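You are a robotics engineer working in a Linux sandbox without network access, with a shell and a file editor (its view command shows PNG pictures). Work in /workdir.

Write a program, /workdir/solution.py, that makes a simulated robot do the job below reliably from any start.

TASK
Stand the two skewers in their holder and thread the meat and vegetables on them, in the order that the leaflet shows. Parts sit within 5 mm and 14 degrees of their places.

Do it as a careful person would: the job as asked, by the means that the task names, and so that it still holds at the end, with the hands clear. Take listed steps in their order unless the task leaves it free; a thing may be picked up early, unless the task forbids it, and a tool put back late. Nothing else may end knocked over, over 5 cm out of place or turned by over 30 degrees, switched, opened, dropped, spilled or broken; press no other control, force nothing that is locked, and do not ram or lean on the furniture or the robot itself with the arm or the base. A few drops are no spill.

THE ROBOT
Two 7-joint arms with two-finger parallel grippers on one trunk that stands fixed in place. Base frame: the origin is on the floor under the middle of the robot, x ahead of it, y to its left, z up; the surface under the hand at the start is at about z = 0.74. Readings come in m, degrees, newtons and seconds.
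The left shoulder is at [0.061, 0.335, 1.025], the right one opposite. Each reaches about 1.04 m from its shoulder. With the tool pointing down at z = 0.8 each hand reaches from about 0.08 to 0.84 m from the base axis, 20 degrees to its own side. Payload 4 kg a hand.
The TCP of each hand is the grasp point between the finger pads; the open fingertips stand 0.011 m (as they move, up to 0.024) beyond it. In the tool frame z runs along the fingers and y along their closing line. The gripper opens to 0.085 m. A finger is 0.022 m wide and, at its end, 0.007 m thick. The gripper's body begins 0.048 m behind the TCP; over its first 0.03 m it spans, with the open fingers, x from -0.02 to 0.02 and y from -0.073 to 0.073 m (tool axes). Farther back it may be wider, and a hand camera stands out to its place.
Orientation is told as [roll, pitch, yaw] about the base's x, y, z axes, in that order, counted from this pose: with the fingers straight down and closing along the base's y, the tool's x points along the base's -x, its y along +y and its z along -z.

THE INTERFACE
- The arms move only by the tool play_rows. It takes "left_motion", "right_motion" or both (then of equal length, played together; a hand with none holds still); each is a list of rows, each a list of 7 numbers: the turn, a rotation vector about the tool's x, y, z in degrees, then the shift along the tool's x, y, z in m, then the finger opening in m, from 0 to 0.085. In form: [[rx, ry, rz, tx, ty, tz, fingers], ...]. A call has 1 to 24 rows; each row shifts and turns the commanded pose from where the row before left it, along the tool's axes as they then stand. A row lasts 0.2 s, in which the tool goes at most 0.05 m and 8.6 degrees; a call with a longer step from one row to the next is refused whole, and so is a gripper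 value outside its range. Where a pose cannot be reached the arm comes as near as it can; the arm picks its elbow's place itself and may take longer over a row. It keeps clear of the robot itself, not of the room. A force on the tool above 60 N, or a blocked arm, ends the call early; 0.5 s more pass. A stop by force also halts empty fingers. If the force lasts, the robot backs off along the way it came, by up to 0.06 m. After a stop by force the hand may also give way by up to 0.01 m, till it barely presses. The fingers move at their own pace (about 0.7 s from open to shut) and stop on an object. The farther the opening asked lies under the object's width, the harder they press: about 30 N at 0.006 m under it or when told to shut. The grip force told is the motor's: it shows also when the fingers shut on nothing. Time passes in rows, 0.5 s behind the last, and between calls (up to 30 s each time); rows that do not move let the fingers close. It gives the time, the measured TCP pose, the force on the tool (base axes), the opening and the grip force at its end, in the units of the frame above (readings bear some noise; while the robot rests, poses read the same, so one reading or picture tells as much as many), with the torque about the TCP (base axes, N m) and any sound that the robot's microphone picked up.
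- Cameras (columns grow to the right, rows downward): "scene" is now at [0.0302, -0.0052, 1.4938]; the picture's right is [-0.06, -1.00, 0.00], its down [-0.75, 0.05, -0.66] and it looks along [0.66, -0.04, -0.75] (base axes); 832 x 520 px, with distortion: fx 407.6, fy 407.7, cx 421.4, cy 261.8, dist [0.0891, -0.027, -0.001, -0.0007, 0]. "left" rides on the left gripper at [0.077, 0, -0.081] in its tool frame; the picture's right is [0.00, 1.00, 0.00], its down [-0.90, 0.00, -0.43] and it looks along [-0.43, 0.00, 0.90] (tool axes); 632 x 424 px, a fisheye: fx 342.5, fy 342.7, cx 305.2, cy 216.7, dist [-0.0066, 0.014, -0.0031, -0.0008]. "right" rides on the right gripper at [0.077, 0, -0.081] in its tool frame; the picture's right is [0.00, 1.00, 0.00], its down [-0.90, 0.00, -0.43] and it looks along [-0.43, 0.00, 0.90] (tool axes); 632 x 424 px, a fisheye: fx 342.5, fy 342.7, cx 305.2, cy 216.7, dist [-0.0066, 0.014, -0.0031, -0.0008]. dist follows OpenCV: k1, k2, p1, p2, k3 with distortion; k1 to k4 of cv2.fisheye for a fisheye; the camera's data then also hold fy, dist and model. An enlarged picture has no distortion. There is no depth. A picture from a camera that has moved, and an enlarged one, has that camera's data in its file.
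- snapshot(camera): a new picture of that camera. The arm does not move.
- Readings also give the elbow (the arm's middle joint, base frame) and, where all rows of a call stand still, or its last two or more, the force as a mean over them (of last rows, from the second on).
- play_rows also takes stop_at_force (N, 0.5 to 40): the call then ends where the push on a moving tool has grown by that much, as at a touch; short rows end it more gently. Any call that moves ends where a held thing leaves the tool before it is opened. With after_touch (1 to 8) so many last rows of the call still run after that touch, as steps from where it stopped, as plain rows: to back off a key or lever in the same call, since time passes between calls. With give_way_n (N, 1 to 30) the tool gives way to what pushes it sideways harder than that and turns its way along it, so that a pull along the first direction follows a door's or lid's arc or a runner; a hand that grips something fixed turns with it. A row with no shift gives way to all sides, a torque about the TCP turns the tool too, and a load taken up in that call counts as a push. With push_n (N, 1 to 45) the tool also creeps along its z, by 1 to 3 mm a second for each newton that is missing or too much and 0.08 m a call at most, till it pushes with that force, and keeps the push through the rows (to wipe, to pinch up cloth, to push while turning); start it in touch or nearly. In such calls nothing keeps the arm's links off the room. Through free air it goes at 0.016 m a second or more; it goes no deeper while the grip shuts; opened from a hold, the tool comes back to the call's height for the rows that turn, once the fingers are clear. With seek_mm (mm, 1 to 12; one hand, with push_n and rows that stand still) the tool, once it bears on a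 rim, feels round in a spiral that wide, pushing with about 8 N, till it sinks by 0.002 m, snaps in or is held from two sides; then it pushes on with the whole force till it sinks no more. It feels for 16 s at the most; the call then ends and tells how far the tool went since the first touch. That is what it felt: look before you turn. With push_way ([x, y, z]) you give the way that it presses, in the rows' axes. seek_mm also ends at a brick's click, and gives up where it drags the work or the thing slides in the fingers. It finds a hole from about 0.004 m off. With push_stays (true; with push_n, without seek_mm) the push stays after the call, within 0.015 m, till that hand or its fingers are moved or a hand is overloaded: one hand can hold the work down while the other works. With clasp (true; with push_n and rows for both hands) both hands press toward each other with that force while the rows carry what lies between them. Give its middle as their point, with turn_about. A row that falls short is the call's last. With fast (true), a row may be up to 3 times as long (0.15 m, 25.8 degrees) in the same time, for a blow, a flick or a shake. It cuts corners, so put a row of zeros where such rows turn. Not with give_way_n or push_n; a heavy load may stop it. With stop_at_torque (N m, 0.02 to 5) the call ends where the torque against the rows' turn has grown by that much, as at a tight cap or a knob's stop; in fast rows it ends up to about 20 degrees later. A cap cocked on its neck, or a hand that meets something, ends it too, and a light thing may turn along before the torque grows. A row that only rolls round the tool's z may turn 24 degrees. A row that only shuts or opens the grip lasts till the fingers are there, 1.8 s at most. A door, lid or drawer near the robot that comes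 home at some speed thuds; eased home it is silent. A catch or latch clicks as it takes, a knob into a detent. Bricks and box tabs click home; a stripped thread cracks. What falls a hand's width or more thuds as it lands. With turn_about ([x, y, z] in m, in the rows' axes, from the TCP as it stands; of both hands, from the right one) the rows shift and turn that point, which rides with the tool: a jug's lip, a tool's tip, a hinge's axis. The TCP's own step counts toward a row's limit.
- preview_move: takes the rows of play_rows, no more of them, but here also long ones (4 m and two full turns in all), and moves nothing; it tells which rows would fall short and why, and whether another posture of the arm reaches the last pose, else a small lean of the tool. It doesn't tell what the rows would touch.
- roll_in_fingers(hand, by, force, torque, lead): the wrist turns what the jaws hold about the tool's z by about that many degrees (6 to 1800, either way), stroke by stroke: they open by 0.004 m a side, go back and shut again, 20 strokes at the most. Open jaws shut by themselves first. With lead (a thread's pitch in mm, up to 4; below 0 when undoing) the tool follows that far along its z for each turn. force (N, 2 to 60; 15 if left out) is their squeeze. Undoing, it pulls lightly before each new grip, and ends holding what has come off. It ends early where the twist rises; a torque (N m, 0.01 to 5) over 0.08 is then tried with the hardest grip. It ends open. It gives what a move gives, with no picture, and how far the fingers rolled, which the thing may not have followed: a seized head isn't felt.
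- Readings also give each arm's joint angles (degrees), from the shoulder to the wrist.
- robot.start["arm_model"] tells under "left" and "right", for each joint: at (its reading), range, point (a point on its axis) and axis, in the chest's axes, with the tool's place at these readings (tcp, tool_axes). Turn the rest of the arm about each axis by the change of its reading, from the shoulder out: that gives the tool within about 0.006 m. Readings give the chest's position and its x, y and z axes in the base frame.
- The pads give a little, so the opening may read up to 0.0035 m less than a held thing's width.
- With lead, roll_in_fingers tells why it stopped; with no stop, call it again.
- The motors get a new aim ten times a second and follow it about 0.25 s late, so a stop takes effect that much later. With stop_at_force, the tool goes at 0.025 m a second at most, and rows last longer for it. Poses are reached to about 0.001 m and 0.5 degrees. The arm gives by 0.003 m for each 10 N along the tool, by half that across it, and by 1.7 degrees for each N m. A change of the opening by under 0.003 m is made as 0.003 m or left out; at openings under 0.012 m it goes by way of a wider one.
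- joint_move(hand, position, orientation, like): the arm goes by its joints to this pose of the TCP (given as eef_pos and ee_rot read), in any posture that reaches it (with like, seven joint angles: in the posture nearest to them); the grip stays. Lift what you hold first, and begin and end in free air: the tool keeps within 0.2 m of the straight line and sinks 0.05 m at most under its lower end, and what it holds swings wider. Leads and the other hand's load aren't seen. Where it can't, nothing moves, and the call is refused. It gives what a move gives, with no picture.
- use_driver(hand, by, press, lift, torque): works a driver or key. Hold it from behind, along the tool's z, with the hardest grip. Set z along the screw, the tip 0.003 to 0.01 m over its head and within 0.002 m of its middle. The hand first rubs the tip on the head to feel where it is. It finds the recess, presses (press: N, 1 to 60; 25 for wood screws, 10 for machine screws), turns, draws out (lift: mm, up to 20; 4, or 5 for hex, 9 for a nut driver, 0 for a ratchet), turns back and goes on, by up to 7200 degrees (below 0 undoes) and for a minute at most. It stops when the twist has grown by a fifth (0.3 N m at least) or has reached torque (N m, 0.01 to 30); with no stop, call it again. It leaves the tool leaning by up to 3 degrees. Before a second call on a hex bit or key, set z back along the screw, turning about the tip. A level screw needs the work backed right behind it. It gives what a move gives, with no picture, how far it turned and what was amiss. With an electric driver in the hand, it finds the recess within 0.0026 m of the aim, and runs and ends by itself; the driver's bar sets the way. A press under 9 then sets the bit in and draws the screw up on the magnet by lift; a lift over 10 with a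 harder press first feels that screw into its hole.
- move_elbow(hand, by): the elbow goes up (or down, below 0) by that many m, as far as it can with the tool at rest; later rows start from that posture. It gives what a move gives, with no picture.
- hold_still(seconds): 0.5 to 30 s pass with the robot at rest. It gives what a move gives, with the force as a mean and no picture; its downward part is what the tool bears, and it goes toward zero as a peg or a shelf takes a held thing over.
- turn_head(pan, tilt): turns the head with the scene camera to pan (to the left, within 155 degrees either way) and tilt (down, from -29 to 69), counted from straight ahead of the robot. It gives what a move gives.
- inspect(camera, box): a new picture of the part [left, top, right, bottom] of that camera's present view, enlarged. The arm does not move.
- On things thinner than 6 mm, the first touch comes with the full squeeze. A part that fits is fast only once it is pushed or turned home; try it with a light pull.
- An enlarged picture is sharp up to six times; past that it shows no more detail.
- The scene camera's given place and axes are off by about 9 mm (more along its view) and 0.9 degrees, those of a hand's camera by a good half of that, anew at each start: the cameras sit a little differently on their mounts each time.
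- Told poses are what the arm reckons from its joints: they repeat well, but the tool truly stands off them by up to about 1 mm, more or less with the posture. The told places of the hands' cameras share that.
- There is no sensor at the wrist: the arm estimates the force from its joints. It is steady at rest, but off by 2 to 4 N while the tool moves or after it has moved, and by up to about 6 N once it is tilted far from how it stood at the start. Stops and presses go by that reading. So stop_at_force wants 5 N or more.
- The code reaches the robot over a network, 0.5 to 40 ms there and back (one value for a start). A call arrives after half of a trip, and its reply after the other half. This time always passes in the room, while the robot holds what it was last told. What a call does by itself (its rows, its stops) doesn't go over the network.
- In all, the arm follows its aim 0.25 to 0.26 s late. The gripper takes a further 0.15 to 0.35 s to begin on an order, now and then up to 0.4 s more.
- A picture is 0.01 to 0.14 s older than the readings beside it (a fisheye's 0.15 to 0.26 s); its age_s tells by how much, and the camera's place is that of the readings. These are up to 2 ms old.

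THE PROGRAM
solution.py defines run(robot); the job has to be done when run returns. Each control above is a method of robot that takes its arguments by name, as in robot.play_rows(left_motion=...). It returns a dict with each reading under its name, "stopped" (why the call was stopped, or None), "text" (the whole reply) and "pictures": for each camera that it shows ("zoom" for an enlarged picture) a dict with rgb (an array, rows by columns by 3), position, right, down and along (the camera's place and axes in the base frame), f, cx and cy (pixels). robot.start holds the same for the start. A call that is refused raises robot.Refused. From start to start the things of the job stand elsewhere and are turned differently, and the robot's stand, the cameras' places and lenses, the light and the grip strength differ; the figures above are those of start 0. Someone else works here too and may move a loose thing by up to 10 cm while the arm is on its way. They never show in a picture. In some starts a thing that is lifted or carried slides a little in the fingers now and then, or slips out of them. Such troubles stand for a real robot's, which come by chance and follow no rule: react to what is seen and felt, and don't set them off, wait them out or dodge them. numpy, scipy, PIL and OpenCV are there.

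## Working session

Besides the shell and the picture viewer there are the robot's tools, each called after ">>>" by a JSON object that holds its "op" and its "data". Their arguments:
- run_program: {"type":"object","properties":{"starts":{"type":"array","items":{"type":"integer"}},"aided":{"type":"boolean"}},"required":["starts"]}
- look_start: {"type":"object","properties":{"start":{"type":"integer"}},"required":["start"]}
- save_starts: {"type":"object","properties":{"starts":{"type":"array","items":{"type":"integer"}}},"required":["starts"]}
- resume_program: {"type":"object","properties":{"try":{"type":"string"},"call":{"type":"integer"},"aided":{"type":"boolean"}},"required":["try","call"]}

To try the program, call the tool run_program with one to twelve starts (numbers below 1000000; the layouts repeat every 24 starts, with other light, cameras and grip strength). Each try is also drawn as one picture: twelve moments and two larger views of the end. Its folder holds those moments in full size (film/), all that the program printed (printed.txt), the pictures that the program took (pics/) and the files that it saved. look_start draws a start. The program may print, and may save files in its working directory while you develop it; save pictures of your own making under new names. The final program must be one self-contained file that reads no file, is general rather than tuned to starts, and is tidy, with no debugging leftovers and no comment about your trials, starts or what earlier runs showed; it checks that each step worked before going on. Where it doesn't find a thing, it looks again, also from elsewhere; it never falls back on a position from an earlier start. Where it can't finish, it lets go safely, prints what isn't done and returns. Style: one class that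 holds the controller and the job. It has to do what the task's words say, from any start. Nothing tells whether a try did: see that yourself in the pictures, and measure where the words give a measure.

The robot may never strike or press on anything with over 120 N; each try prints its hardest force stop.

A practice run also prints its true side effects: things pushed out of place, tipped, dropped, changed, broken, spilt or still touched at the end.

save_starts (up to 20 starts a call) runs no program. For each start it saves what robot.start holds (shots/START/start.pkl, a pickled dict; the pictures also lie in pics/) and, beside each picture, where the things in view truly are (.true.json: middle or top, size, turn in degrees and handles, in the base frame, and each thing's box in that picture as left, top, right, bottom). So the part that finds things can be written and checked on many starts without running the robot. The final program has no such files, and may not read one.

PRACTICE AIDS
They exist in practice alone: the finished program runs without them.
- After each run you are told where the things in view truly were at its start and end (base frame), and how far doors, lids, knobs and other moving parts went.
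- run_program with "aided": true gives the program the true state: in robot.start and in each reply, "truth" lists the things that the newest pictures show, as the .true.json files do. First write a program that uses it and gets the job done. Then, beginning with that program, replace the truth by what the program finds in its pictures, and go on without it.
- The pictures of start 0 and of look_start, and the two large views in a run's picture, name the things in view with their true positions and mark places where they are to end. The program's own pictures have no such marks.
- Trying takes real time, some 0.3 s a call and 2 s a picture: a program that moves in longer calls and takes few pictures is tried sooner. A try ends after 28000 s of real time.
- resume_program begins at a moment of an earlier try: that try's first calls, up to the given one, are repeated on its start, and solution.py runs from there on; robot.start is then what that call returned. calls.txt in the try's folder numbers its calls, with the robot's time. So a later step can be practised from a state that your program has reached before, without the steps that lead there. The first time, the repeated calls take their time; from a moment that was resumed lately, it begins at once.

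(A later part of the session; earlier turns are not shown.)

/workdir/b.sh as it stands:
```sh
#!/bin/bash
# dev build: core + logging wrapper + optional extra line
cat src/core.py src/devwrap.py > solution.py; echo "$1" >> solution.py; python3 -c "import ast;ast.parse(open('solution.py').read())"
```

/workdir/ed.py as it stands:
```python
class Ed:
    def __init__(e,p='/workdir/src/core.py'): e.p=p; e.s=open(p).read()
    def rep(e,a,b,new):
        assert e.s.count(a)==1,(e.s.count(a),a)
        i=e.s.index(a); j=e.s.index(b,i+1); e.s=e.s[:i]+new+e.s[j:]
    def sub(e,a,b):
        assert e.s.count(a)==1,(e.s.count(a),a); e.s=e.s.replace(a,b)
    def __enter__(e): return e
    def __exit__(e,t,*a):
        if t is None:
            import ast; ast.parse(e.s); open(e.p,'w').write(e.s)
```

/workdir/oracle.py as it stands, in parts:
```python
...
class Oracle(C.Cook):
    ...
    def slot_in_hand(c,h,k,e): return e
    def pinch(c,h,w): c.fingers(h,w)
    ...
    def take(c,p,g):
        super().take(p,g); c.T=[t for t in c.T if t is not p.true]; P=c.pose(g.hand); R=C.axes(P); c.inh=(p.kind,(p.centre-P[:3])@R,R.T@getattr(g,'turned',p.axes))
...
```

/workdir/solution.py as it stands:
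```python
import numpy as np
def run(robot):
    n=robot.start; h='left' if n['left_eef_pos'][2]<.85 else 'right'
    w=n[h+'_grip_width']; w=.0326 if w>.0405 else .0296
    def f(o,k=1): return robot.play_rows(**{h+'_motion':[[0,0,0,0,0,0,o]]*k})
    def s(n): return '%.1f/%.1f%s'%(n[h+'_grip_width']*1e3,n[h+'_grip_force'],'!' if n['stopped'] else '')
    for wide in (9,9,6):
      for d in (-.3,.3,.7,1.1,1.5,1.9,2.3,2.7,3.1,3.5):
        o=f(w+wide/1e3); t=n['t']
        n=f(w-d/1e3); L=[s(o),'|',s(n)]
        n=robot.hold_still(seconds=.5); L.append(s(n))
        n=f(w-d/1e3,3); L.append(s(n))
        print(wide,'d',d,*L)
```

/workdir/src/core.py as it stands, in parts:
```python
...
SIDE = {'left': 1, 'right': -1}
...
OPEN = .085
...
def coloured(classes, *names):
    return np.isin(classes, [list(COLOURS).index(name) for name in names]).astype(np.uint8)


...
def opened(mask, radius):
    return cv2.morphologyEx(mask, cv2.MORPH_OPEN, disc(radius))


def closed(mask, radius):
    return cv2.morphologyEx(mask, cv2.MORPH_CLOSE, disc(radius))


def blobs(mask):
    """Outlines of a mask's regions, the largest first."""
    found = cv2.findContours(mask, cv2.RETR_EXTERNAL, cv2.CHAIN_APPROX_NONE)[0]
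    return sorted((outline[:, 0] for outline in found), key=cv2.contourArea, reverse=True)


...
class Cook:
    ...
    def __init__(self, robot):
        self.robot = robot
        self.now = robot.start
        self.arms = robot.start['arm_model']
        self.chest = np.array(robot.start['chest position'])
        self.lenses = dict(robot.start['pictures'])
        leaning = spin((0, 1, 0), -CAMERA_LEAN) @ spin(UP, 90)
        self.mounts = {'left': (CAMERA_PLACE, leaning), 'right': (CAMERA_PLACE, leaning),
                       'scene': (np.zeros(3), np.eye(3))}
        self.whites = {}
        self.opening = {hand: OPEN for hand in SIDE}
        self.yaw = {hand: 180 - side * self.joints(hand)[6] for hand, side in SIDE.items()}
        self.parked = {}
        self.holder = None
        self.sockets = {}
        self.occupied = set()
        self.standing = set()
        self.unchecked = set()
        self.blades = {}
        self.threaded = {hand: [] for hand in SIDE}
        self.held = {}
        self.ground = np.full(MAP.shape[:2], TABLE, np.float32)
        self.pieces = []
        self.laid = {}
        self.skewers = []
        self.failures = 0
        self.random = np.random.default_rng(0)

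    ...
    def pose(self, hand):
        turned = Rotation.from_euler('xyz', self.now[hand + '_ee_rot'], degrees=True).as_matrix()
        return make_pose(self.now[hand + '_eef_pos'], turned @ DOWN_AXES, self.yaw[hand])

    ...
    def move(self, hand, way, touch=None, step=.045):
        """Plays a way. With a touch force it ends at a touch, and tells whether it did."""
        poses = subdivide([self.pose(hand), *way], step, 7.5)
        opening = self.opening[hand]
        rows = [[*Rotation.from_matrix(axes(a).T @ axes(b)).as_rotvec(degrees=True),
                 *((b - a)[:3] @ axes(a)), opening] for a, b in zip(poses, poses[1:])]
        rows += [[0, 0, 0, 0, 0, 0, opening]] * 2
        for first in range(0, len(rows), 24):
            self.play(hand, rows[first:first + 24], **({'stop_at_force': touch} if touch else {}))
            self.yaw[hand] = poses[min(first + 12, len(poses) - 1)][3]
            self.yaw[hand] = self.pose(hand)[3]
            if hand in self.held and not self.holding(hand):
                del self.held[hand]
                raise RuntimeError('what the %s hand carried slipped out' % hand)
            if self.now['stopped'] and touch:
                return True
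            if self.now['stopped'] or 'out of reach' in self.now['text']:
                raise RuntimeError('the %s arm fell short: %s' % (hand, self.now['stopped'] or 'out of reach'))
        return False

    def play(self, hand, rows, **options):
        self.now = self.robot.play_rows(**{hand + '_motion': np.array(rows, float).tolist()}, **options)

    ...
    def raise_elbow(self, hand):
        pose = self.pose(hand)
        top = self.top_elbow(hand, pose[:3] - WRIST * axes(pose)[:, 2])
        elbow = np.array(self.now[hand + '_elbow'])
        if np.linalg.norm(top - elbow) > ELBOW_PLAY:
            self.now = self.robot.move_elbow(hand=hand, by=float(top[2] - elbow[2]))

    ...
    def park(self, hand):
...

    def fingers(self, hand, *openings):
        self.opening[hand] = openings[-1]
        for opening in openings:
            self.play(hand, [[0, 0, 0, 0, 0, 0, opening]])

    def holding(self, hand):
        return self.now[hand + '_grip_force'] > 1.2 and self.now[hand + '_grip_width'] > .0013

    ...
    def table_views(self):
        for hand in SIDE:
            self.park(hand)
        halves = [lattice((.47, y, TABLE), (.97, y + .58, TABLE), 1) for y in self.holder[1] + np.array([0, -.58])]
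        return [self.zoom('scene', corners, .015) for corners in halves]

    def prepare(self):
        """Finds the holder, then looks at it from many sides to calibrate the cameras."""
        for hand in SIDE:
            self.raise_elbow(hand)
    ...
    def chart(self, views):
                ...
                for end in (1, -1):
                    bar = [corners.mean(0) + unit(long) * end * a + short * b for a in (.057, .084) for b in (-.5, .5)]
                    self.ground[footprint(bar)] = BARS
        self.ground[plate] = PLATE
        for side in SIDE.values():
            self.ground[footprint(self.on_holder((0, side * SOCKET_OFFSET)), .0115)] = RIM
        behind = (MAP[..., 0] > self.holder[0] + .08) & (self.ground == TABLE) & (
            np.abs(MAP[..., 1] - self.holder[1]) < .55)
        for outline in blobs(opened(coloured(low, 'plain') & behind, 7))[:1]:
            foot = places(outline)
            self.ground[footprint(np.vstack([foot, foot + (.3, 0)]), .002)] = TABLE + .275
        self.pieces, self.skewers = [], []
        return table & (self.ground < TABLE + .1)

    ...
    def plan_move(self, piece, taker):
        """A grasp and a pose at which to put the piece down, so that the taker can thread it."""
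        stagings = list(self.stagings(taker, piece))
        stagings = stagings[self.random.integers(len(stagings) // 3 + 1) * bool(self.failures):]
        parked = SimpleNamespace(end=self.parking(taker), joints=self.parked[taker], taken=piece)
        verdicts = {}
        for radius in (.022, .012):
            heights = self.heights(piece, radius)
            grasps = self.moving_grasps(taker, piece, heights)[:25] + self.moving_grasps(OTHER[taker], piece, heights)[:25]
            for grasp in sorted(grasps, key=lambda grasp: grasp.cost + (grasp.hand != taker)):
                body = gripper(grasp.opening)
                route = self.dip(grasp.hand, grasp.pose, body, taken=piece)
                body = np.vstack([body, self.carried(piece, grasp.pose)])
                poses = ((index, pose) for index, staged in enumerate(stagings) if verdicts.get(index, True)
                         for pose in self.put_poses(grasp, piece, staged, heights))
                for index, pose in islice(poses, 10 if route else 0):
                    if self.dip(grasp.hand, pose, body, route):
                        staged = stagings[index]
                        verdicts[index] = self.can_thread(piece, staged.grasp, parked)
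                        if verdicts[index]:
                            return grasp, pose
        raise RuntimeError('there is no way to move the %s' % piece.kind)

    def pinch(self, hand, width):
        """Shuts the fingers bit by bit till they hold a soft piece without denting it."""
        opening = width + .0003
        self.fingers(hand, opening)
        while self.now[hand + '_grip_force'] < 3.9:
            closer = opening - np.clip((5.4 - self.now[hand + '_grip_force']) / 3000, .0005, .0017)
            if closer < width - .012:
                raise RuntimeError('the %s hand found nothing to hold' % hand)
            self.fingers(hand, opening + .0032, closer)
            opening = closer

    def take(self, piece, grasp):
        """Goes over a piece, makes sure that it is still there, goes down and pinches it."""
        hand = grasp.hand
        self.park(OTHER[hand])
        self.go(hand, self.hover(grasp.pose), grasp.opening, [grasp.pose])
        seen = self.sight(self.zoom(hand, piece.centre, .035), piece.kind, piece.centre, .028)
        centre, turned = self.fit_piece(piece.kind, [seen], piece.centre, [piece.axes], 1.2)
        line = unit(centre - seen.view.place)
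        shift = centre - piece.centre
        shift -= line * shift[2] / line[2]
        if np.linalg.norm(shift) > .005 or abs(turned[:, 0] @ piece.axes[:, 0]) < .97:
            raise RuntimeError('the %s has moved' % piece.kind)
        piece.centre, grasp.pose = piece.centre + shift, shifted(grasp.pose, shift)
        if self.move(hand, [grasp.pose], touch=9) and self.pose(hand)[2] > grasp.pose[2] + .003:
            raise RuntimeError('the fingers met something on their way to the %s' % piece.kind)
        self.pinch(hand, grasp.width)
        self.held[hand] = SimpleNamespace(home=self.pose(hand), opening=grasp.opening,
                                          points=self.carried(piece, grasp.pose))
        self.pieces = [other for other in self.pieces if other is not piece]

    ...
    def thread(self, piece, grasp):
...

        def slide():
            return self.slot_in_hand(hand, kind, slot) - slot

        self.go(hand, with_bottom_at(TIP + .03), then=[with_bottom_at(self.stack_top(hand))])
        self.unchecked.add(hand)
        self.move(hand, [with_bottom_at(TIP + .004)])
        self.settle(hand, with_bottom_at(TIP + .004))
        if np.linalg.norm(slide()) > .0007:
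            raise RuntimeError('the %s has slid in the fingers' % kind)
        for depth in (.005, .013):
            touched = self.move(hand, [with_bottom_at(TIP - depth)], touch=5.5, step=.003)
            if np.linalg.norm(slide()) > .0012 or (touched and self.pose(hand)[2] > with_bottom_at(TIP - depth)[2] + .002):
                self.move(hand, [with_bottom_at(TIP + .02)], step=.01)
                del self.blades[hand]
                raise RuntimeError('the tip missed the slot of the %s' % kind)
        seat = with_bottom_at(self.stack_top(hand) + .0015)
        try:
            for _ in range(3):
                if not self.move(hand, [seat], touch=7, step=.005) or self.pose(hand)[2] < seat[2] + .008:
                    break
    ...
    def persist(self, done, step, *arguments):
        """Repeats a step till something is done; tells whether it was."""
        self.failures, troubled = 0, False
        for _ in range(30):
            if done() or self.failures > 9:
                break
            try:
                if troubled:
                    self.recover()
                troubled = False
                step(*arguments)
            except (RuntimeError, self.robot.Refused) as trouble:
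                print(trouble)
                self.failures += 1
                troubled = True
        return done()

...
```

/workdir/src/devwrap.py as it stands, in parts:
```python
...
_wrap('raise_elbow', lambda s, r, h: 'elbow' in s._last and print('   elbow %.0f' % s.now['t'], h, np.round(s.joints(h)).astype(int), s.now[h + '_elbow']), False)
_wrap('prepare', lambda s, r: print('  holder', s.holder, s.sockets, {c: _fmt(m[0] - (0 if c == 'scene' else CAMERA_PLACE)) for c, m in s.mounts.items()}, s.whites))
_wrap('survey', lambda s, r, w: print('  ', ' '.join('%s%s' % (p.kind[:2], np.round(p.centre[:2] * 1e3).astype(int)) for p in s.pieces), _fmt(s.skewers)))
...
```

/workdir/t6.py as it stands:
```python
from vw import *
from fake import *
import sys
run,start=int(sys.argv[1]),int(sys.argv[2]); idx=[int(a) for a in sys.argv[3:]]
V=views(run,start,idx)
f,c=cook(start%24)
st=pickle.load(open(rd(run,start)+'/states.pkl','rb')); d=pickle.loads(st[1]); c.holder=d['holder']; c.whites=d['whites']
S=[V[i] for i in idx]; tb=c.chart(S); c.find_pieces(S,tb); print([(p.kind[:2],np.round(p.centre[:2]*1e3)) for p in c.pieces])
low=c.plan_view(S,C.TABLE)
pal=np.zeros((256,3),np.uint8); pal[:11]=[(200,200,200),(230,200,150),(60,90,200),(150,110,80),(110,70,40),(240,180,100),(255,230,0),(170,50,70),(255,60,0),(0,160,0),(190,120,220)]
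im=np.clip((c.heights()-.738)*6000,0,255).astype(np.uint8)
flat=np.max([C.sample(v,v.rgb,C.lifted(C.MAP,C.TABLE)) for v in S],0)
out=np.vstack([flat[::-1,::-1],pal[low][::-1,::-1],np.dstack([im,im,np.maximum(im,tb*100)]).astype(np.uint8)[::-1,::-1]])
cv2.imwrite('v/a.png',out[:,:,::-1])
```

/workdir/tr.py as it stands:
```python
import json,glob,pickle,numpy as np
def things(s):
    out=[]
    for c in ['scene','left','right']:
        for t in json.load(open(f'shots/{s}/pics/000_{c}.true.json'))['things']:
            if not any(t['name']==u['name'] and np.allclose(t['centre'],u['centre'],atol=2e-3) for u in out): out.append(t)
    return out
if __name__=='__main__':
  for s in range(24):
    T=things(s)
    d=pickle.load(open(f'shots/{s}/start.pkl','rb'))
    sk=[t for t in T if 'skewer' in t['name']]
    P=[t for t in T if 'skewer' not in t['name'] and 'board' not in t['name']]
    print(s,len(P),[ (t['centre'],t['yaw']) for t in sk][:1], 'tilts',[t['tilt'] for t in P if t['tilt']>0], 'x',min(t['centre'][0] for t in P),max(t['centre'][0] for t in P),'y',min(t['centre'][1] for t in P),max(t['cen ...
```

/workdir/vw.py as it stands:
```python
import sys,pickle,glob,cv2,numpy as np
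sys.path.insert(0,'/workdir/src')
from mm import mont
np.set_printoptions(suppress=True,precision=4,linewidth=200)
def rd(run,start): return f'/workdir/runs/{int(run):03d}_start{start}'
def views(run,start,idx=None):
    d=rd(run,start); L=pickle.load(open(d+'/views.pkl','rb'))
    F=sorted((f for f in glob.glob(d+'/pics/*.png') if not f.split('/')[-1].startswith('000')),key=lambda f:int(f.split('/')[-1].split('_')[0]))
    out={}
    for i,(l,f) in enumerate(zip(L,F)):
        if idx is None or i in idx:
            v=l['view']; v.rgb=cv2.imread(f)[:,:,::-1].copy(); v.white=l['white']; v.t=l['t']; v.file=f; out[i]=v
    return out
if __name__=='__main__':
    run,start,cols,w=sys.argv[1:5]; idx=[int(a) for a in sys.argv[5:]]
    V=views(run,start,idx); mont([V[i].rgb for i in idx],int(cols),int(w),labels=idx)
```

```bash
cd /workdir && cat > e1.py <<'E'
from ed import Ed
with Ed() as e:
    e.rep("    def pinch(self, hand, width):","    def take(self, piece, grasp):",'''    def pinch(self, hand, width):
        """Shuts the fingers on a piece as lightly as gives a steady grip; with less the jaws hunt."""
        wide, opening = self.opening[hand], width - .0029
        for attempt in range(7):
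            shares = []
            for _ in range(2):
                self.fingers(hand, opening)
                shares.append(self.now[hand + '_grip_force'] / self.strength[hand])
            steady = np.ptp(shares) < .06
            if steady and .175 < np.mean(shares) < .3 + .03 * attempt:
                return
            opening -= (.23 - np.mean(shares)) / 100 if steady else .0008
            self.fingers(hand, wide)
        raise RuntimeError('the %s hand found nothing to hold' % hand)

''')
    e.rep("    def fingers(self, hand, *openings):","    def holding(",'''    def fingers(self, hand, opening):
        self.opening[hand] = opening
        self.play(hand, [[0, 0, 0, 0, 0, 0, opening]])

''')
    e.sub("        self.parked = {}\n","        self.strength = {}\n        self.parked = {}\n")
    e.sub('''        for hand in SIDE:
            self.raise_elbow(hand)
        for hand in SIDE:
            self.park(hand)
        view =''','''        for hand in SIDE:
            self.raise_elbow(hand)
            self.fingers(hand, 0)
            self.strength[hand] = self.now[hand + '_grip_force']
            self.fingers(hand, OPEN)
        for hand in SIDE:
            self.park(hand)
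        view =''')
    e.sub('''            if hand in self.held and not self.holding(hand):
''','''            if hand in self.held and self.now['stopped']:
                self.fingers(hand, opening)
            if hand in self.held and not self.holding(hand):
''')
    e.sub('''            self.yaw[hand] = self.pose(hand)[3]
            if hand in self.held and self.now['stopped']:''','''            self.yaw[hand] = self.pose(hand)[3]
            stopped = self.now['stopped']
            short = stopped or 'out of reach' in self.now['text']
            if hand in self.held and 'left the tool' in (stopped or ''):''')
    e.sub('''            if self.now['stopped'] and touch:
                return True
            if self.now['stopped'] or 'out of reach' in self.now['text']:
                raise RuntimeError('the %s arm fell short: %s' % (hand, self.now['stopped'] or 'out of reach'))''','''            if stopped and touch:
                return True
            if short:
                raise RuntimeError('the %s arm fell short: %s' % (hand, stopped or 'out of reach'))''')
    e.sub("blobs(opened(coloured(low, 'plain') & behind, 7))[:1]","blobs(opened(closed(coloured(low, 'plain') & behind, 14), 7))[:1]")
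    e.sub('''        def slide():
            return self.slot_in_hand(hand, kind, slot) - slot

''','')
    e.sub('''        if np.linalg.norm(slide()) > .0007:
''','''        seen = self.slot_in_hand(hand, kind, slot)
        if np.linalg.norm(seen - slot) > .0015:
''')
    e.sub('''            if np.linalg.norm(slide()) > .0012 or (touched''','''            slide = np.linalg.norm(self.slot_in_hand(hand, kind, seen) - seen)
            if slide > .0018 or (touched''')
    e.sub("stagings[self.random.integers(len(stagings) // 3 + 1) * bool(self.failures):]","stagings[self.random.integers(min(len(stagings) // 3, 5 * self.failures) + 1):]")
    e.sub('''        for _ in range(30):
            if done() or self.failures > 9:''','''        for _ in range(50):
            if done() or self.failures > 15:''')
with Ed('/workdir/src/devwrap.py') as e:
    e.sub("s.whites))","s.whites, s.strength))")
E
python3 e1.py && grep -n "grip_force" fake.py oracle.py | head; python3 t6.py 12 0 39 40; for s in 1 4 7; do python3 t6.py 12 $s 19 20; done
```

```text
fake.py:19:            r.update({h+'_eef_pos':p,h+'_ee_rot':Rotation.from_matrix(R@C.DOWN_AXES).as_euler('xyz',degrees=True),h+'_joint angles':s.q[h].copy(),h+'_elbow':e,h+'_grip_width':max(s.w[h],.006),h+'_grip_force':5.,h+'_wrist_force':[0,0,0]})
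[('la', array([630., 121.])), ('la', array([ 776., -282.])), ('la', array([ 757., -147.])), ('ch', array([636., 273.])), ('ch', array([648., 353.])), ('ch', array([697., 130.])), ('pe', array([ 760., -374.])), ('pe', array([ 637., -423.])), ('on', array([ 549., -261.])), ('to', array([ 592., -320.]))]
[('la', array([693., 246.])), ('la', array([749., 182.])), ('la', array([673., -35.])), ('ch', array([632., 103.])), ('ch', array([684., 393.])), ('ch', array([806.,  90.])), ('pe', array([ 776., -341.])), ('pe', array([ 601., -255.])), ('on', array([ 506., -186.])), ('to', array([759., -95.]))]
[('la', array([ 674., -130.])), ('la', array([ 811., -132.])), ('la', array([628., 256.])), ('ch', array([703., 213.])), ('ch', array([668., 339.])), ('ch', array([750.,  83.])), ('pe', array([ 745., -137.])), ('pe', array([ 702., -333.])), ('on', array([ 641., -513.])), ('to', array([ 736., -408.]))]
[('la', array([584., -52.])), ('la', array([ 733., -229.])), ('la', array([768., -64.])), ('ch', array([ 777., -166.])), ('ch', array([828., 198.])), ('ch', array([608., 242.])), ('pe', array([ 534., -547.])), ('pe', array([ 570., -607.])), ('on', array([ 662., -224.])), ('to', array([ 813., -646.]))]
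```

```bash
cd /workdir && sed -i "s/h+'_grip_force':5\./h+'_grip_force':30. if s.w[h]==0 else 7./" fake.py && cat oracle.py | head -60 && cat all.sh
```

```text
from fake import *
from types import SimpleNamespace as NS
import time
C.stripe=lambda v,a,b,w,s:(2,(a+b)/2)
class Oracle(C.Cook):
    def setup(c,n):
        c.n=n; c.T=[NS(kind=[k for k in C.FOOD if k in t['name']][0],centre=np.array(t['centre']),axes=C.spin(C.UP,t['yaw'])) for t in things(n) if any(k in t['name'] for k in C.FOOD)]
        c.S=[NS(middle=np.array(t['centre'])+(0,.081,0),way=np.array([0,-1.,0])) for t in things(n) if 'beech' in t['name']]; c.moves=0; c.log=[]
    def prepare(c):
        for h in C.SIDE: c.raise_elbow(h)
        for h in C.SIDE: c.park(h)
        furnish(c,c.n); y0=c.holder[1]
        c.ground[c.holder_area((-.04,-.11),(.04,.11))&(c.ground<.75)]=C.PLATE
        for b in (.076,-.065): c.ground[C.footprint([(x,y0+b+e) for x in (.535,.625) for e in (-.013,.013)])]=C.BARS
        for t in things(c.n):
            if 'board' in t['name']: c.ground[C.footprint([np.array(t['centre'])+C.spin(C.UP,t['yaw'])@(a,b,0) for a in (-.122,.122) for b in (-.122,.122)])]=C.BOARD
        for p in c.T:
            p.centre[2]=c.ground[C.footprint(p.centre,.008)].max()+C.FOOD[p.kind][0][2]
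    def survey(c,w):
        for h in C.SIDE: c.park(h)
        c.pieces=[NS(kind=p.kind,centre=p.centre.copy(),axes=None,true=p) for p in c.T]; c.skewers=list(c.S)
    def zoom(c,cam,pts,m):
        p,R=c.carrier(cam); return NS(place=p+R@c.mounts[cam][0])
    def sight(c,v,*a): return NS(view=v,slot=1)
    silhouette=sight
    def locate(c,p,s): c.set_pose(p,p.true.centre.copy(),p.true.axes)
    def fit_piece(c,k,s,centre,g,st=0): return centre,g[0]
    def fit_handle(c,s,m,w,f): return m,w
    def slot_in_hand(c,h,k,e): return e
    def pinch(c,h,w): c.fingers(h,w)
    def stands(c,s): return True
    def share(c,*a): return 1
    def take(c,p,g):
        super().take(p,g); c.T=[t for t in c.T if t is not p.true]; P=c.pose(g.hand); R=C.axes(P); c.inh=(p.kind,(p.centre-P[:3])@R,R.T@getattr(g,'turned',p.axes))
    def put(c,h,pose):
        super().put(h,pose); k,o,A=c.inh; R=C.axes(pose); ce=pose[:3]+R@o; ce[2]=C.lookup(c.ground,ce)+C.FOOD[k][0][2]
        c.T.append(NS(kind=k,centre=ce,axes=C.spin(C.UP,C.bearing((R@A)[:,0])))); c.moves+=1
    def stand(c,s):
        super().stand(s); c.S=[x for x in c.S if x is not s]
    def move(c,h,way,**k):
        r=super().move(h,way,**k); c.log.append(f"{c.now['t']:.0f} {h[0]} {len(way)} {np.round(way[-1]*[1e3,1e3,1e3,1,1,1]).astype(int)} {qs(c,h)} ey {c.now[h+'_elbow'][1]:.2f}"); return r
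def sim(n):
    f=Fake(n); c=Oracle(f); c.setup(n); t=time.time(); c.run()
    print(n,'y0',y0of(n),'t',round(f.t),'real',round(time.time()-t),'moves',c.moves,'jm',f.jm,'hits',f.hit[:2],flush=True); return c
if __name__=='__main__':
    for n in sys.argv[1:]:
        c=sim(int(n)); open(f'v/sim{n}.txt','w').write('\n'.join(c.log))
#!/bin/bash
export OMP_NUM_THREADS=1 OPENBLAS_NUM_THREADS=1
printf "%s\n" "$@" | xargs -P2 -I{} sh -c 'timeout 400 python3 oracle.py {} 2>&1 | grep -v "^Both" | uniq -c | tail -8 | cut -c1-200 > v/res{}.txt'
for n in "$@"; do cat v/res$n.txt; done
```

```bash
cd /workdir && ./all.sh 2 3 && ./b.sh "_OPT['stop']=lambda s: s.now['t']>2000 or len(_TROUBLE)>25"
```

```text
      1 2 y0 -0.15 t 682 real 21 moves 9 jm 4 hits []
      1 3 y0 -0.1 t 679 real 29 moves 9 jm 6 hits []
```

>>> {"op": "run_program", "data": {"starts": [0,2,3,4,5,6,8,9,10,17,18,21], "aided": true}}

```text
start 0: the program ran to its end; ended at 1120 s after 747 calls; force stops 0; side effects: none; picture: runs/017_start0/film.png
truly, at the start (base frame, m): beech-handled skewer middle [0.556, -0.103, 0.759], turned 180.0 degrees; beech-handled skewer middle [0.604, -0.103, 0.759], turned -180.0 degrees; lamb cube middle [0.664, -0.113, 0.757], turned 77.0 degrees; onion chunk middle [0.549, -0.261, 0.749], turned -118.0 degrees; lamb cube middle [0.745, 0.027, 0.756], turned -131.0 degrees; pepper chunk middle [0.637, -0.422, 0.762], turned 78.0 degrees; lamb cube middle [0.75, -0.147, 0.76], turned -10.0 degrees; chicken cube middle [0.648, 0.351, 0.754], turned -158.0 degrees; pepper chunk middle [0.759, -0.373, 0.762], turned 10.0 degrees; chicken cube middle [0.694, 0.128, 0.765], turned -167.0 degrees; small tomato middle [0.662, -0.215, 0.755],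 turned -83.0 degrees; chicken cube middle [0.635, 0.271, 0.765], turned 111.0 degrees; blue prep board middle [0.658, -0.422, 0.746], turned -102.0 degrees; white prep board middle [0.685, 0.19, 0.746], turned -90.0 degrees
truly, at the end (base frame, m): beech-handled skewer middle [0.72, -0.16, 0.853], turned -90.0 degrees; beech-handled skewer middle [0.72, -0.04, 0.853], turned -90.0 degrees; lamb cube middle [0.72, -0.04, 0.868], turned 89.0 degrees; onion chunk middle [0.72, -0.04, 0.845], turned -94.0 degrees; lamb cube middle [0.719, -0.04, 0.916], turned 88.0 degrees; pepper chunk middle [0.72, -0.16, 0.845], turned 90.0 degrees; lamb cube middle [0.719, -0.04, 0.822], turned 86.0 degrees; chicken cube middle [0.72, -0.159, 0.924], turned -93.0 degrees; pepper chunk middle [0.719, -0.039, 0.892], turned 89.0 degrees; chicken cube middle [0.72, -0.16, 0.821], turned -94.0 degrees; small tomato middle [0.72, -0.159, 0.896], turned -90.0 degrees; chicken cube middle [0.72, -0.16, 0.868], turned 87.0 degrees; blue prep board middle [0.658, -0.422, 0.746], turned -102.0 degrees; white prep board middle [0.685, 0.19, 0.746], turned -90.0 degrees
t 1120 real 1706 pics 203 standing 2 threaded [5, 5] ['934 what the right hand carried slipped out']

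start 2: the program ran to its end; ended at 963 s after 631 calls; force stops 0; side effects: none; picture: runs/017_start2/film.png
truly, at the start (base frame, m): beech-handled skewer middle [0.556, -0.153, 0.759], turned 180.0 degrees; beech-handled skewer middle [0.604, -0.153, 0.759], turned -180.0 degrees; lamb cube middle [0.519, 0.167, 0.754], turned 25.0 degrees; onion chunk middle [0.619, -0.534, 0.761], turned -165.0 degrees; lamb cube middle [0.682, -0.026, 0.757], turned -92.0 degrees; pepper chunk middle [0.603, -0.396, 0.762], turned -64.0 degrees; lamb cube middle [0.503, -0.005, 0.754], turned 173.0 degrees; chicken cube middle [0.691, -0.113, 0.76], turned 157.0 degrees; pepper chunk middle [0.554, -0.562, 0.755], turned -133.0 degrees; chicken cube middle [0.835, 0.114, 0.754], turned 163.0 degrees; small tomato middle [0.659, -0.253, 0.754], turned -167.0 degrees; chicken cube middle [0.61, 0.071, 0.765], turned 107.0 degrees; blue prep board middle [0.637, -0.434, 0.746], turned -93.0 degrees; white prep board middle [0.691, 0.138, 0.746], turned -90.0 degrees
truly, at the end (base frame, m): beech-handled skewer middle [0.72, -0.21, 0.853], turned -89.0 degrees; beech-handled skewer middle [0.72, -0.09, 0.853], turned -89.0 degrees; lamb cube middle [0.72, -0.089, 0.916], turned -93.0 degrees; onion chunk middle [0.72, -0.089, 0.845], turned -91.0 degrees; lamb cube middle [0.72, -0.09, 0.822], turned -91.0 degrees; pepper chunk middle [0.72, -0.209, 0.845], turned 89.0 degrees; lamb cube middle [0.72, -0.09, 0.868], turned 88.0 degrees; chicken cube middle [0.72, -0.209, 0.821], turned 90.0 degrees; pepper chunk middle [0.72, -0.089, 0.892], turned -94.0 degrees; chicken cube middle [0.72, -0.209, 0.924], turned 89.0 degrees; small tomato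 middle [0.72, -0.21, 0.896], turned 90.0 degrees; chicken cube middle [0.719, -0.209, 0.868], turned 89.0 degrees; blue prep board middle [0.637, -0.434, 0.746], turned -93.0 degrees; white prep board middle [0.691, 0.138, 0.746], turned -90.0 degrees
t 963 real 1510 pics 184 standing 2 threaded [5, 5] ['835 the left arm fell short: stopped in row 4 (left hand): the arm was blocked (upper arm on something outside); the commanded pose is now the measured one']

start 3: the program ran to its end; ended at 926 s after 606 calls; force stops 0; side effects: none; picture: runs/017_start3/film.png
truly, at the start (base frame, m): beech-handled skewer middle [0.556, -0.103, 0.759], turned 180.0 degrees; beech-handled skewer middle [0.604, -0.103, 0.759], turned -180.0 degrees; lamb cube middle [0.838, 0.275, 0.754], turned 53.0 degrees; onion chunk middle [0.661, -0.305, 0.761], turned -88.0 degrees; lamb cube middle [0.818, -0.052, 0.754], turned 86.0 degrees; pepper chunk middle [0.704, -0.458, 0.762], turned 28.0 degrees; lamb cube middle [0.664, 0.317, 0.766], turned 71.0 degrees; chicken cube middle [0.721, 0.256, 0.765], turned -58.0 degrees; pepper chunk middle [0.757, -0.259, 0.762], turned 92.0 degrees; chicken cube middle [0.742, 0.344, 0.754], turned -63.0 degrees; small tomato middle [0.574, -0.407, 0.766], turned -158.0 degrees; chicken cube middle [0.542, 0.259, 0.765], turned -52.0 degrees; white prep board middle [0.645, 0.214, 0.746], turned -96.0 degrees; blue prep board middle [0.693, -0.358, 0.746], turned -84.0 degrees
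truly, at the end (base frame, m): beech-handled skewer middle [0.72, -0.16, 0.853], turned -91.0 degrees; beech-handled skewer middle [0.72, -0.04, 0.853], turned -91.0 degrees; lamb cube middle [0.72, -0.041, 0.916], turned 87.0 degrees; onion chunk middle [0.72, -0.041, 0.845], turned -92.0 degrees; lamb cube middle [0.72, -0.04, 0.822], turned 88.0 degrees; pepper chunk middle [0.72, -0.041, 0.892], turned -88.0 degrees; lamb cube middle [0.72, -0.041, 0.868], turned 89.0 degrees; chicken cube middle [0.72, -0.16, 0.821], turned -91.0 degrees; pepper chunk middle [0.72, -0.16, 0.845], turned 89.0 degrees; chicken cube middle [0.72, -0.16, 0.924], turned 89.0 degrees; small tomato middle [0.72, -0.16, 0.896], turned -92.0 degrees; chicken cube middle [0.72, -0.16, 0.868], turned -91.0 degrees; white prep board middle [0.645, 0.214, 0.746], turned -96.0 degrees; blue prep board middle [0.693, -0.358, 0.746], turned -84.0 degrees
t 926 real 1467 pics 182 standing 2 threaded [5, 5] []

start 4: the program ran to its end; ended at 975 s after 631 calls; force stops 0; side effects: none; picture: runs/017_start4/film.png
truly, at the start (base frame, m): beech-handled skewer middle [0.556, -0.103, 0.759], turned 180.0 degrees; beech-handled skewer middle [0.604, -0.103, 0.759], turned -180.0 degrees; lamb cube middle [0.669, -0.13, 0.757], turned -49.0 degrees; onion chunk middle [0.636, -0.51, 0.754], turned 106.0 degrees; lamb cube middle [0.628, 0.256, 0.766], turned 10.0 degrees; pepper chunk middle [0.744, -0.137, 0.756], turned -159.0 degrees; lamb cube middle [0.807, -0.132, 0.754], turned 76.0 degrees; chicken cube middle [0.667, 0.337, 0.765], turned 1.0 degrees; pepper chunk middle [0.701, -0.333, 0.762], turned 52.0 degrees; chicken cube middle [0.746, 0.083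, 0.755], turned 11.0 degrees; small tomato middle [0.733, -0.407, 0.766], turned -123.0 degrees; chicken cube middle [0.7, 0.213, 0.765], turned 47.0 degrees; blue prep board middle [0.667, -0.378, 0.746], turned -104.0 degrees; white prep board middle [0.66, 0.219, 0.746], turned -81.0 degrees
truly, at the end (base frame, m): beech-handled skewer middle [0.72, -0.16, 0.853], turned -90.0 degrees; beech-handled skewer middle [0.72, -0.04, 0.853], turned -90.0 degrees; lamb cube middle [0.72, -0.04, 0.868], turned -92.0 degrees; onion chunk middle [0.72, -0.04, 0.845], turned 86.0 degrees; lamb cube middle [0.72, -0.04, 0.916], turned -93.0 degrees; pepper chunk middle [0.72, -0.16, 0.845], turned 90.0 degrees; lamb cube middle [0.72, -0.041, 0.822], turned 89.0 degrees; chicken cube middle [0.72, -0.159, 0.924], turned 89.0 degrees; pepper chunk middle [0.72, -0.041, 0.892], turned -90.0 degrees; chicken cube middle [0.72, -0.159, 0.821], turned -92.0 degrees; small tomato middle [0.72, -0.159, 0.896], turned -90.0 degrees; chicken cube middle [0.72, -0.16, 0.868], turned 89.0 degrees; white prep board middle [0.66, 0.219, 0.746], turned -81.0 degrees; blue prep board middle [0.667, -0.378, 0.746], turned -104.0 degrees
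t 975 real 1501 pics 181 standing 2 threaded [5, 5] ['342 there is no way to move the chicken']

start 5: the program ran to its end; ended at 1040 s after 668 calls; force stops 0; side effects: none; picture: runs/017_start5/film.png
truly, at the start (base frame, m): beech-handled skewer middle [0.556, -0.053, 0.759], turned 180.0 degrees; beech-handled skewer middle [0.604, -0.053, 0.759], turned -180.0 degrees; lamb cube middle [0.774, 0.189, 0.754], turned 174.0 degrees; onion chunk middle [0.738, -0.444, 0.761], turned -122.0 degrees; lamb cube middle [0.651, -0.063, 0.754], turned 68.0 degrees; pepper chunk middle [0.659, -0.49, 0.754], turned -115.0 degrees; lamb cube middle [0.637, 0.142, 0.766], turned -156.0 degrees; chicken cube middle [0.72, 0.309, 0.765], turned -141.0 degrees; pepper chunk middle [0.774, -0.049, 0.752], turned -175.0 degrees; chicken cube middle [0.711, 0.406, 0.754], turned 32.0 degrees; small tomato middle [0.663, -0.182, 0.755], turned -7.0 degrees; chicken cube middle [0.718, 0.251, 0.765], turned 154.0 degrees; white prep board middle [0.632, 0.216, 0.746], turned -93.0 degrees
truly, at the end (base frame, m): beech-handled skewer middle [0.72, 0.01, 0.853], turned -90.0 degrees; beech-handled skewer middle [0.72, -0.11, 0.853], turned -89.0 degrees; lamb cube middle [0.72, 0.009, 0.916], turned 87.0 degrees; onion chunk middle [0.721, 0.01, 0.845], turned -93.0 degrees; lamb cube middle [0.72, 0.009, 0.822], turned 90.0 degrees; pepper chunk middle [0.72, 0.01, 0.892], turned 91.0 degrees; lamb cube middle [0.72, 0.009, 0.868], turned 88.0 degrees; chicken cube middle [0.72, -0.11, 0.868], turned -91.0 degrees; pepper chunk middle [0.719, -0.111, 0.845], turned -91.0 degrees; chicken cube middle [0.72, -0.11, 0.924], turned -90.0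 degrees; small tomato middle [0.72, -0.11, 0.896], turned -87.0 degrees; chicken cube middle [0.719, -0.11, 0.821], turned -91.0 degrees; blue prep board middle [0.661, -0.353, 0.746], turned -98.0 degrees; white prep board middle [0.632, 0.216, 0.746], turned -93.0 degrees
t 1040 real 1636 pics 187 standing 2 threaded [5, 5] ['177 the left arm fell short: stopped in row 5 (left hand): the arm was blocked (upper arm on something outside); the commanded pose is now the measured one']

start 6: the program ran to its end; ended at 1017 s after 673 calls; force stops 0; side effects: none; picture: runs/017_start6/film.png
truly, at the start (base frame, m): beech-handled skewer middle [0.556, -0.103, 0.759], turned 180.0 degrees; beech-handled skewer middle [0.604, -0.103, 0.759], turned -180.0 degrees; lamb cube middle [0.516, 0.114, 0.766], turned -150.0 degrees; onion chunk middle [0.692, -0.322, 0.761], turned -13.0 degrees; lamb cube middle [0.714, 0.244, 0.766], turned 108.0 degrees; pepper chunk middle [0.551, -0.41, 0.752], turned -138.0 degrees; lamb cube middle [0.656, 0.195, 0.766], turned 164.0 degrees; chicken cube middle [0.751, -0.064, 0.76], turned -34.0 degrees; pepper chunk middle [0.81, -0.239, 0.75], turned -13.0 degrees; chicken cube middle [0.639, 0.123, 0.765], turned -78.0 degrees; small tomato middle [0.782, -0.544, 0.766], turned 161.0 degrees; chicken cube middle [0.688, -0.075, 0.76], turned 118.0 degrees; white prep board middle [0.636, 0.197, 0.746], turned -92.0 degrees; blue prep board middle [0.691, -0.44, 0.746], turned -94.0 degrees
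truly, at the end (base frame, m): beech-handled skewer middle [0.72, -0.04, 0.853], turned -90.0 degrees; beech-handled skewer middle [0.72, -0.16, 0.853], turned -90.0 degrees; lamb cube middle [0.72, -0.04, 0.822], turned 88.0 degrees; onion chunk middle [0.72, -0.04, 0.845], turned 87.0 degrees; lamb cube middle [0.72, -0.04, 0.868], turned 87.0 degrees; pepper chunk middle [0.72, -0.04, 0.892], turned -88.0 degrees; lamb cube middle [0.72, -0.04, 0.916], turned -86.0 degrees; chicken cube middle [0.719, -0.159, 0.821], turned 89.0 degrees; pepper chunk middle [0.719, -0.16, 0.845], turned -94.0 degrees; chicken cube middle [0.719, -0.16, 0.924], turned -91.0 degrees; small tomato middle [0.72, -0.16, 0.896], turned -89.0 degrees; chicken cube middle [0.72, -0.16, 0.868], turned 87.0 degrees; blue prep board middle [0.691, -0.44, 0.746], turned -94.0 degrees; white prep board middle [0.636, 0.197, 0.746], turned -92.0 degrees; skewer leaflet middle [0.904, 0.016, 0.873], turned -90.0 degrees
t 1017 real 1584 pics 196 standing 2 threaded [5, 5] ['208 what the right hand carried slipped out', '319 the left arm fell short: stopped in row 9 (left hand): the arm was blocked; the commanded pose is now the measured one', '330 what the left hand carried slipped out', '662 what the right hand carried slipped out']

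start 8: the program ran to its end; ended at 933 s after 588 calls; force stops 0; side effects: none; picture: runs/017_start8/film.png
truly, at the start (base frame, m): beech-handled skewer middle [0.556, -0.103, 0.759], turned 180.0 degrees; beech-handled skewer middle [0.604, -0.103, 0.759], turned -180.0 degrees; lamb cube middle [0.695, 0.266, 0.766], turned 129.0 degrees; onion chunk middle [0.774, -0.048, 0.751], turned 101.0 degrees; lamb cube middle [0.801, 0.06, 0.766], turned 178.0 degrees; pepper chunk middle [0.66, -0.274, 0.762], turned 59.0 degrees; lamb cube middle [0.658, 0.023, 0.754], turned 178.0 degrees; chicken cube middle [0.729, 0.349, 0.754], turned -87.0 degrees; pepper chunk middle [0.622, -0.505, 0.762], turned -26.0 degrees; chicken cube middle [0.589, 0.084, 0.765], turned 14.0 degrees; small tomato middle [0.753, -0.463, 0.766], turned -77.0 degrees; chicken cube middle [0.625, 0.269, 0.765], turned -164.0 degrees; white prep board middle [0.696, 0.174, 0.746], turned -90.0 degrees; blue prep board middle [0.658, -0.39, 0.746], turned -83.0 degrees
truly, at the end (base frame, m): beech-handled skewer middle [0.72, -0.16, 0.853], turned -90.0 degrees; beech-handled skewer middle [0.72, -0.04, 0.853], turned -90.0 degrees; lamb cube middle [0.72, -0.041, 0.868], turned 88.0 degrees; onion chunk middle [0.72, -0.041, 0.845], turned 88.0 degrees; lamb cube middle [0.72, -0.041, 0.916], turned 89.0 degrees; pepper chunk middle [0.72, -0.16, 0.845], turned 88.0 degrees; lamb cube middle [0.72, -0.041, 0.822], turned -90.0 degrees; chicken cube middle [0.719, -0.16, 0.924], turned -92.0 degrees; pepper chunk middle [0.72, -0.041, 0.892], turned -90.0 degrees; chicken cube middle [0.72, -0.16, 0.821], turned 88.0 degrees; small tomato middle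 [0.72, -0.16, 0.896], turned -92.0 degrees; chicken cube middle [0.72, -0.16, 0.868], turned -90.0 degrees; blue prep board middle [0.658, -0.39, 0.746], turned -83.0 degrees; white prep board middle [0.696, 0.174, 0.746], turned -90.0 degrees
t 933 real 1451 pics 172 standing 2 threaded [5, 5] []

start 9: the program ran to its end; ended at 989 s after 650 calls; force stops 0; side effects: none; picture: runs/017_start9/film.png
truly, at the start (base frame, m): beech-handled skewer middle [0.556, -0.053, 0.759], turned 180.0 degrees; beech-handled skewer middle [0.604, -0.053, 0.759], turned -180.0 degrees; lamb cube middle [0.75, -0.089, 0.76], turned -25.0 degrees; onion chunk middle [0.692, -0.269, 0.761], turned -10.0 degrees; lamb cube middle [0.715, 0.304, 0.766], turned 102.0 degrees; pepper chunk middle [0.59, -0.427, 0.762], turned -20.0 degrees; lamb cube middle [0.644, 0.354, 0.766], turned 60.0 degrees; chicken cube middle [0.725, 0.078, 0.756], turned -54.0 degrees; pepper chunk middle [0.508, -0.12, 0.75], turned -11.0 degrees; chicken cube middle [0.788, 0.323, 0.765], turned 8.0 degrees; small tomato middle [0.707, -0.516, 0.755], turned 161.0 degrees; chicken cube middle [0.559, 0.391, 0.758], turned -111.0 degrees; white prep board middle [0.676, 0.275, 0.746], turned -77.0 degrees
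truly, at the end (base frame, m): beech-handled skewer middle [0.72, -0.11, 0.853], turned -89.0 degrees; beech-handled skewer middle [0.72, 0.01, 0.853], turned -90.0 degrees; lamb cube middle [0.72, 0.009, 0.822], turned -89.0 degrees; onion chunk middle [0.72, 0.01, 0.845], turned -90.0 degrees; lamb cube middle [0.72, 0.009, 0.868], turned 89.0 degrees; pepper chunk middle [0.72, -0.11, 0.845], turned -89.0 degrees; lamb cube middle [0.721, 0.01, 0.916], turned 89.0 degrees; chicken cube middle [0.72, -0.109, 0.821], turned 91.0 degrees; pepper chunk middle [0.721, 0.01, 0.892], turned -90.0 degrees; chicken cube middle [0.721, -0.109, 0.868], turned -90.0 degrees; small tomato middle [0.72, -0.109, 0.896], turned -87.0 degrees; chicken cube middle [0.721, -0.11, 0.924], turned -92.0 degrees; white prep board middle [0.676, 0.275, 0.746], turned -77.0 degrees; blue prep board middle [0.684, -0.375, 0.746], turned -97.0 degrees
t 989 real 1562 pics 186 standing 2 threaded [5, 5] ['416 the pepper is not where it was']

start 10: the program ran to its end; ended at 1011 s after 655 calls; force stops 0; side effects: none; picture: runs/017_start10/film.png
truly, at the start (base frame, m): beech-handled skewer middle [0.556, -0.103, 0.759], turned 180.0 degrees; beech-handled skewer middle [0.604, -0.103, 0.759], turned -180.0 degrees; lamb cube middle [0.755, -0.16, 0.76], turned 108.0 degrees; onion chunk middle [0.651, -0.397, 0.761], turned -147.0 degrees; lamb cube middle [0.578, 0.348, 0.754], turned -63.0 degrees; pepper chunk middle [0.589, -0.494, 0.762], turned -165.0 degrees; lamb cube middle [0.674, 0.315, 0.766], turned 151.0 degrees; chicken cube middle [0.523, 0.13, 0.757], turned 179.0 degrees; pepper chunk middle [0.671, -0.146, 0.753], turned -27.0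 degrees; chicken cube middle [0.768, 0.016, 0.757], turned -24.0 degrees; small tomato middle [0.684, -0.226, 0.755], turned -56.0 degrees; chicken cube middle [0.733, -0.092, 0.76], turned 107.0 degrees; white prep board middle [0.655, 0.217, 0.746], turned -82.0 degrees
truly, at the end (base frame, m): beech-handled skewer middle [0.72, -0.04, 0.853], turned -91.0 degrees; beech-handled skewer middle [0.72, -0.16, 0.853], turned -90.0 degrees; lamb cube middle [0.72, -0.041, 0.822], turned 90.0 degrees; onion chunk middle [0.72, -0.041, 0.845], turned -91.0 degrees; lamb cube middle [0.72, -0.041, 0.916], turned 90.0 degrees; pepper chunk middle [0.72, -0.041, 0.892], turned -91.0 degrees; lamb cube middle [0.72, -0.041, 0.868], turned 88.0 degrees; chicken cube middle [0.72, -0.16, 0.924], turned 88.0 degrees; pepper chunk middle [0.72, -0.16, 0.845], turned -91.0 degrees; chicken cube middle [0.72, -0.159, 0.868], turned 91.0 degrees; small tomato middle [0.72, -0.159, 0.896], turned -87.0 degrees; chicken cube middle [0.72, -0.159, 0.821], turned 90.0 degrees; white prep board middle [0.655, 0.217, 0.746], turned -82.0 degrees; blue prep board middle [0.664, -0.417, 0.746], turned -83.0 degrees
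t 1011 real 1588 pics 191 standing 2 threaded [5, 5] ['220 the chicken is not where it was']

start 17: the program ran to its end; ended at 1208 s after 780 calls; force stops 0; side effects: none; picture: runs/017_start17/film.png
truly, at the start (base frame, m): beech-handled skewer middle [0.556, -0.203, 0.759], turned 180.0 degrees; beech-handled skewer middle [0.604, -0.203, 0.759], turned -180.0 degrees; lamb cube middle [0.65, 0.229, 0.754], turned -132.0 degrees; onion chunk middle [0.675, -0.544, 0.761], turned -77.0 degrees; lamb cube middle [0.734, 0.237, 0.754], turned -112.0 degrees; pepper chunk middle [0.78, -0.492, 0.762], turned -139.0 degrees; lamb cube middle [0.634, -0.055, 0.757], turned -138.0 degrees; chicken cube middle [0.676, -0.059, 0.755], turned 10.0 degrees; pepper chunk middle [0.772, -0.39, 0.75], turned -163.0 degrees; chicken cube middle [0.744, -0.184, 0.76], turned 24.0 degrees; small tomato middle [0.59, -0.585, 0.766], turned 136.0 degrees; chicken cube middle [0.501, 0.1, 0.753], turned 3.0 degrees; blue prep board middle [0.678, -0.51, 0.746], turned -106.0 degrees; white prep board middle [0.685, 0.09, 0.746], turned -90.0 degrees
truly, at the end (base frame, m): beech-handled skewer middle [0.72, -0.14, 0.853], turned -90.0 degrees; beech-handled skewer middle [0.72, -0.26, 0.853], turned -90.0 degrees; lamb cube middle [0.72, -0.14, 0.916], turned 93.0 degrees; onion chunk middle [0.721, -0.14, 0.845], turned -92.0 degrees; lamb cube middle [0.72, -0.14, 0.868], turned 88.0 degrees; pepper chunk middle [0.72, -0.14, 0.892], turned -90.0 degrees; lamb cube middle [0.72, -0.14, 0.822], turned 92.0 degrees; chicken cube middle [0.719, -0.26, 0.868], turned -90.0 degrees; pepper chunk middle [0.72, -0.26, 0.845], turned 88.0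 degrees; chicken cube middle [0.72, -0.26, 0.821], turned -92.0 degrees; small tomato middle [0.72, -0.26, 0.896], turned -90.0 degrees; chicken cube middle [0.72, -0.26, 0.924], turned 93.0 degrees; blue prep board middle [0.678, -0.51, 0.746], turned -106.0 degrees; white prep board middle [0.685, 0.09, 0.746], turned -90.0 degrees
t 1208 real 1795 pics 229 standing 2 threaded [5, 5] ['93 there is no way to move the chicken', '157 there is no way to move the chicken', '180 there is no way to move the chicken', '240 there is no way to move the chicken', '259 there is no way to move the chicken', '277 the left arm fell short: stopped in row 3 (left hand): the arm was blocked (upper arm on something outside); the commanded pose is now the measured one', '362 the fingers met something on their way to the lamb', '392 what the left hand carried slipped out', '769 what the left hand carried slipped out']

start 18: the program ran to its end; ended at 1031 s after 672 calls; force stops 0; side effects: none; picture: runs/017_start18/film.png
truly, at the start (base frame, m): beech-handled skewer middle [0.556, -0.053, 0.759], turned 180.0 degrees; beech-handled skewer middle [0.604, -0.053, 0.759], turned -180.0 degrees; lamb cube middle [0.51, 0.195, 0.754], turned 162.0 degrees; onion chunk middle [0.537, -0.327, 0.749], turned -167.0 degrees; lamb cube middle [0.749, 0.027, 0.76], turned -33.0 degrees; pepper chunk middle [0.624, -0.346, 0.762], turned -115.0 degrees; lamb cube middle [0.774, 0.387, 0.766], turned 120.0 degrees; chicken cube middle [0.731, 0.135, 0.754], turned 87.0 degrees; pepper chunk middle [0.704, -0.491, 0.762], turned -54.0 degrees; chicken cube middle [0.524, 0.299, 0.755], turned 103.0 degrees; small tomato middle [0.805, -0.41, 0.766], turned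 -9.0 degrees; chicken cube middle [0.693, 0.34, 0.765], turned -59.0 degrees; blue prep board middle [0.697, -0.388, 0.746], turned -92.0 degrees; white prep board middle [0.686, 0.272, 0.746], turned -87.0 degrees
truly, at the end (base frame, m): beech-handled skewer middle [0.72, -0.11, 0.853], turned -91.0 degrees; beech-handled skewer middle [0.72, 0.01, 0.853], turned -90.0 degrees; lamb cube middle [0.719, 0.01, 0.868], turned 91.0 degrees; onion chunk middle [0.72, 0.011, 0.845], turned -92.0 degrees; lamb cube middle [0.719, 0.01, 0.822], turned -90.0 degrees; pepper chunk middle [0.72, -0.11, 0.845], turned -90.0 degrees; lamb cube middle [0.72, 0.011, 0.916], turned 89.0 degrees; chicken cube middle [0.72, -0.109, 0.821], turned 90.0 degrees; pepper chunk middle [0.719, 0.011, 0.892], turned -90.0 degrees; chicken cube middle [0.719, -0.11, 0.868], turned -89.0 degrees; small tomato middle [0.72, -0.109, 0.896], turned 89.0 degrees; chicken cube middle [0.72, -0.11, 0.924], turned -94.0 degrees; blue prep board middle [0.697, -0.388, 0.746], turned -92.0 degrees; white prep board middle [0.686, 0.272, 0.746], turned -87.0 degrees
t 1031 real 1604 pics 198 standing 2 threaded [5, 5] ['218 what the left hand carried slipped out']

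start 21: the program ran to its end; ended at 1083 s after 689 calls; force stops 0; side effects: none; picture: runs/017_start21/film.png
truly, at the start (base frame, m): beech-handled skewer middle [0.556, -0.103, 0.759], turned 180.0 degrees; beech-handled skewer middle [0.604, -0.103, 0.759], turned -180.0 degrees; lamb cube middle [0.687, 0.185, 0.766], turned -154.0 degrees; onion chunk middle [0.506, -0.326, 0.749], turned -35.0 degrees; lamb cube middle [0.626, 0.037, 0.757], turned -120.0 degrees; pepper chunk middle [0.586, -0.277, 0.75], turned 61.0 degrees; lamb cube middle [0.62, 0.155, 0.766], turned -49.0 degrees; chicken cube middle [0.673, 0.082, 0.765], turned 16.0 degrees; pepper chunk middle [0.731, -0.076, 0.756], turned -154.0 degrees; chicken cube middle [0.62, 0.34, 0.754], turned -41.0 degrees; small tomato middle [0.682, -0.338, 0.766], turned 111.0 degrees; chicken cube middle [0.709, -0.01, 0.76], turned 78.0 degrees; white prep board middle [0.661, 0.2, 0.746], turned -80.0 degrees
truly, at the end (base frame, m): beech-handled skewer middle [0.72, -0.16, 0.853], turned -90.0 degrees; beech-handled skewer middle [0.72, -0.04, 0.853], turned -90.0 degrees; lamb cube middle [0.72, -0.041, 0.868], turned -94.0 degrees; onion chunk middle [0.72, -0.04, 0.845], turned 87.0 degrees; lamb cube middle [0.72, -0.041, 0.916], turned 93.0 degrees; pepper chunk middle [0.72, -0.041, 0.892], turned -89.0 degrees; lamb cube middle [0.72, -0.041, 0.822], turned -93.0 degrees; chicken cube middle [0.72, -0.16, 0.868], turned -92.0 degrees; pepper chunk middle [0.72, -0.16, 0.845], turned -89.0 degrees; chicken cube middle [0.72, -0.16, 0.924], turned 88.0 degrees; small tomato middle [0.72, -0.16, 0.896], turned 90.0 degrees; chicken cube middle [0.72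, -0.16, 0.821], turned -93.0 degrees; blue prep board middle [0.692, -0.411, 0.746], turned -86.0 degrees; white prep board middle [0.661, 0.2, 0.746], turned -80.0 degrees
t 1083 real 1644 pics 192 standing 2 threaded [5, 5] []
```

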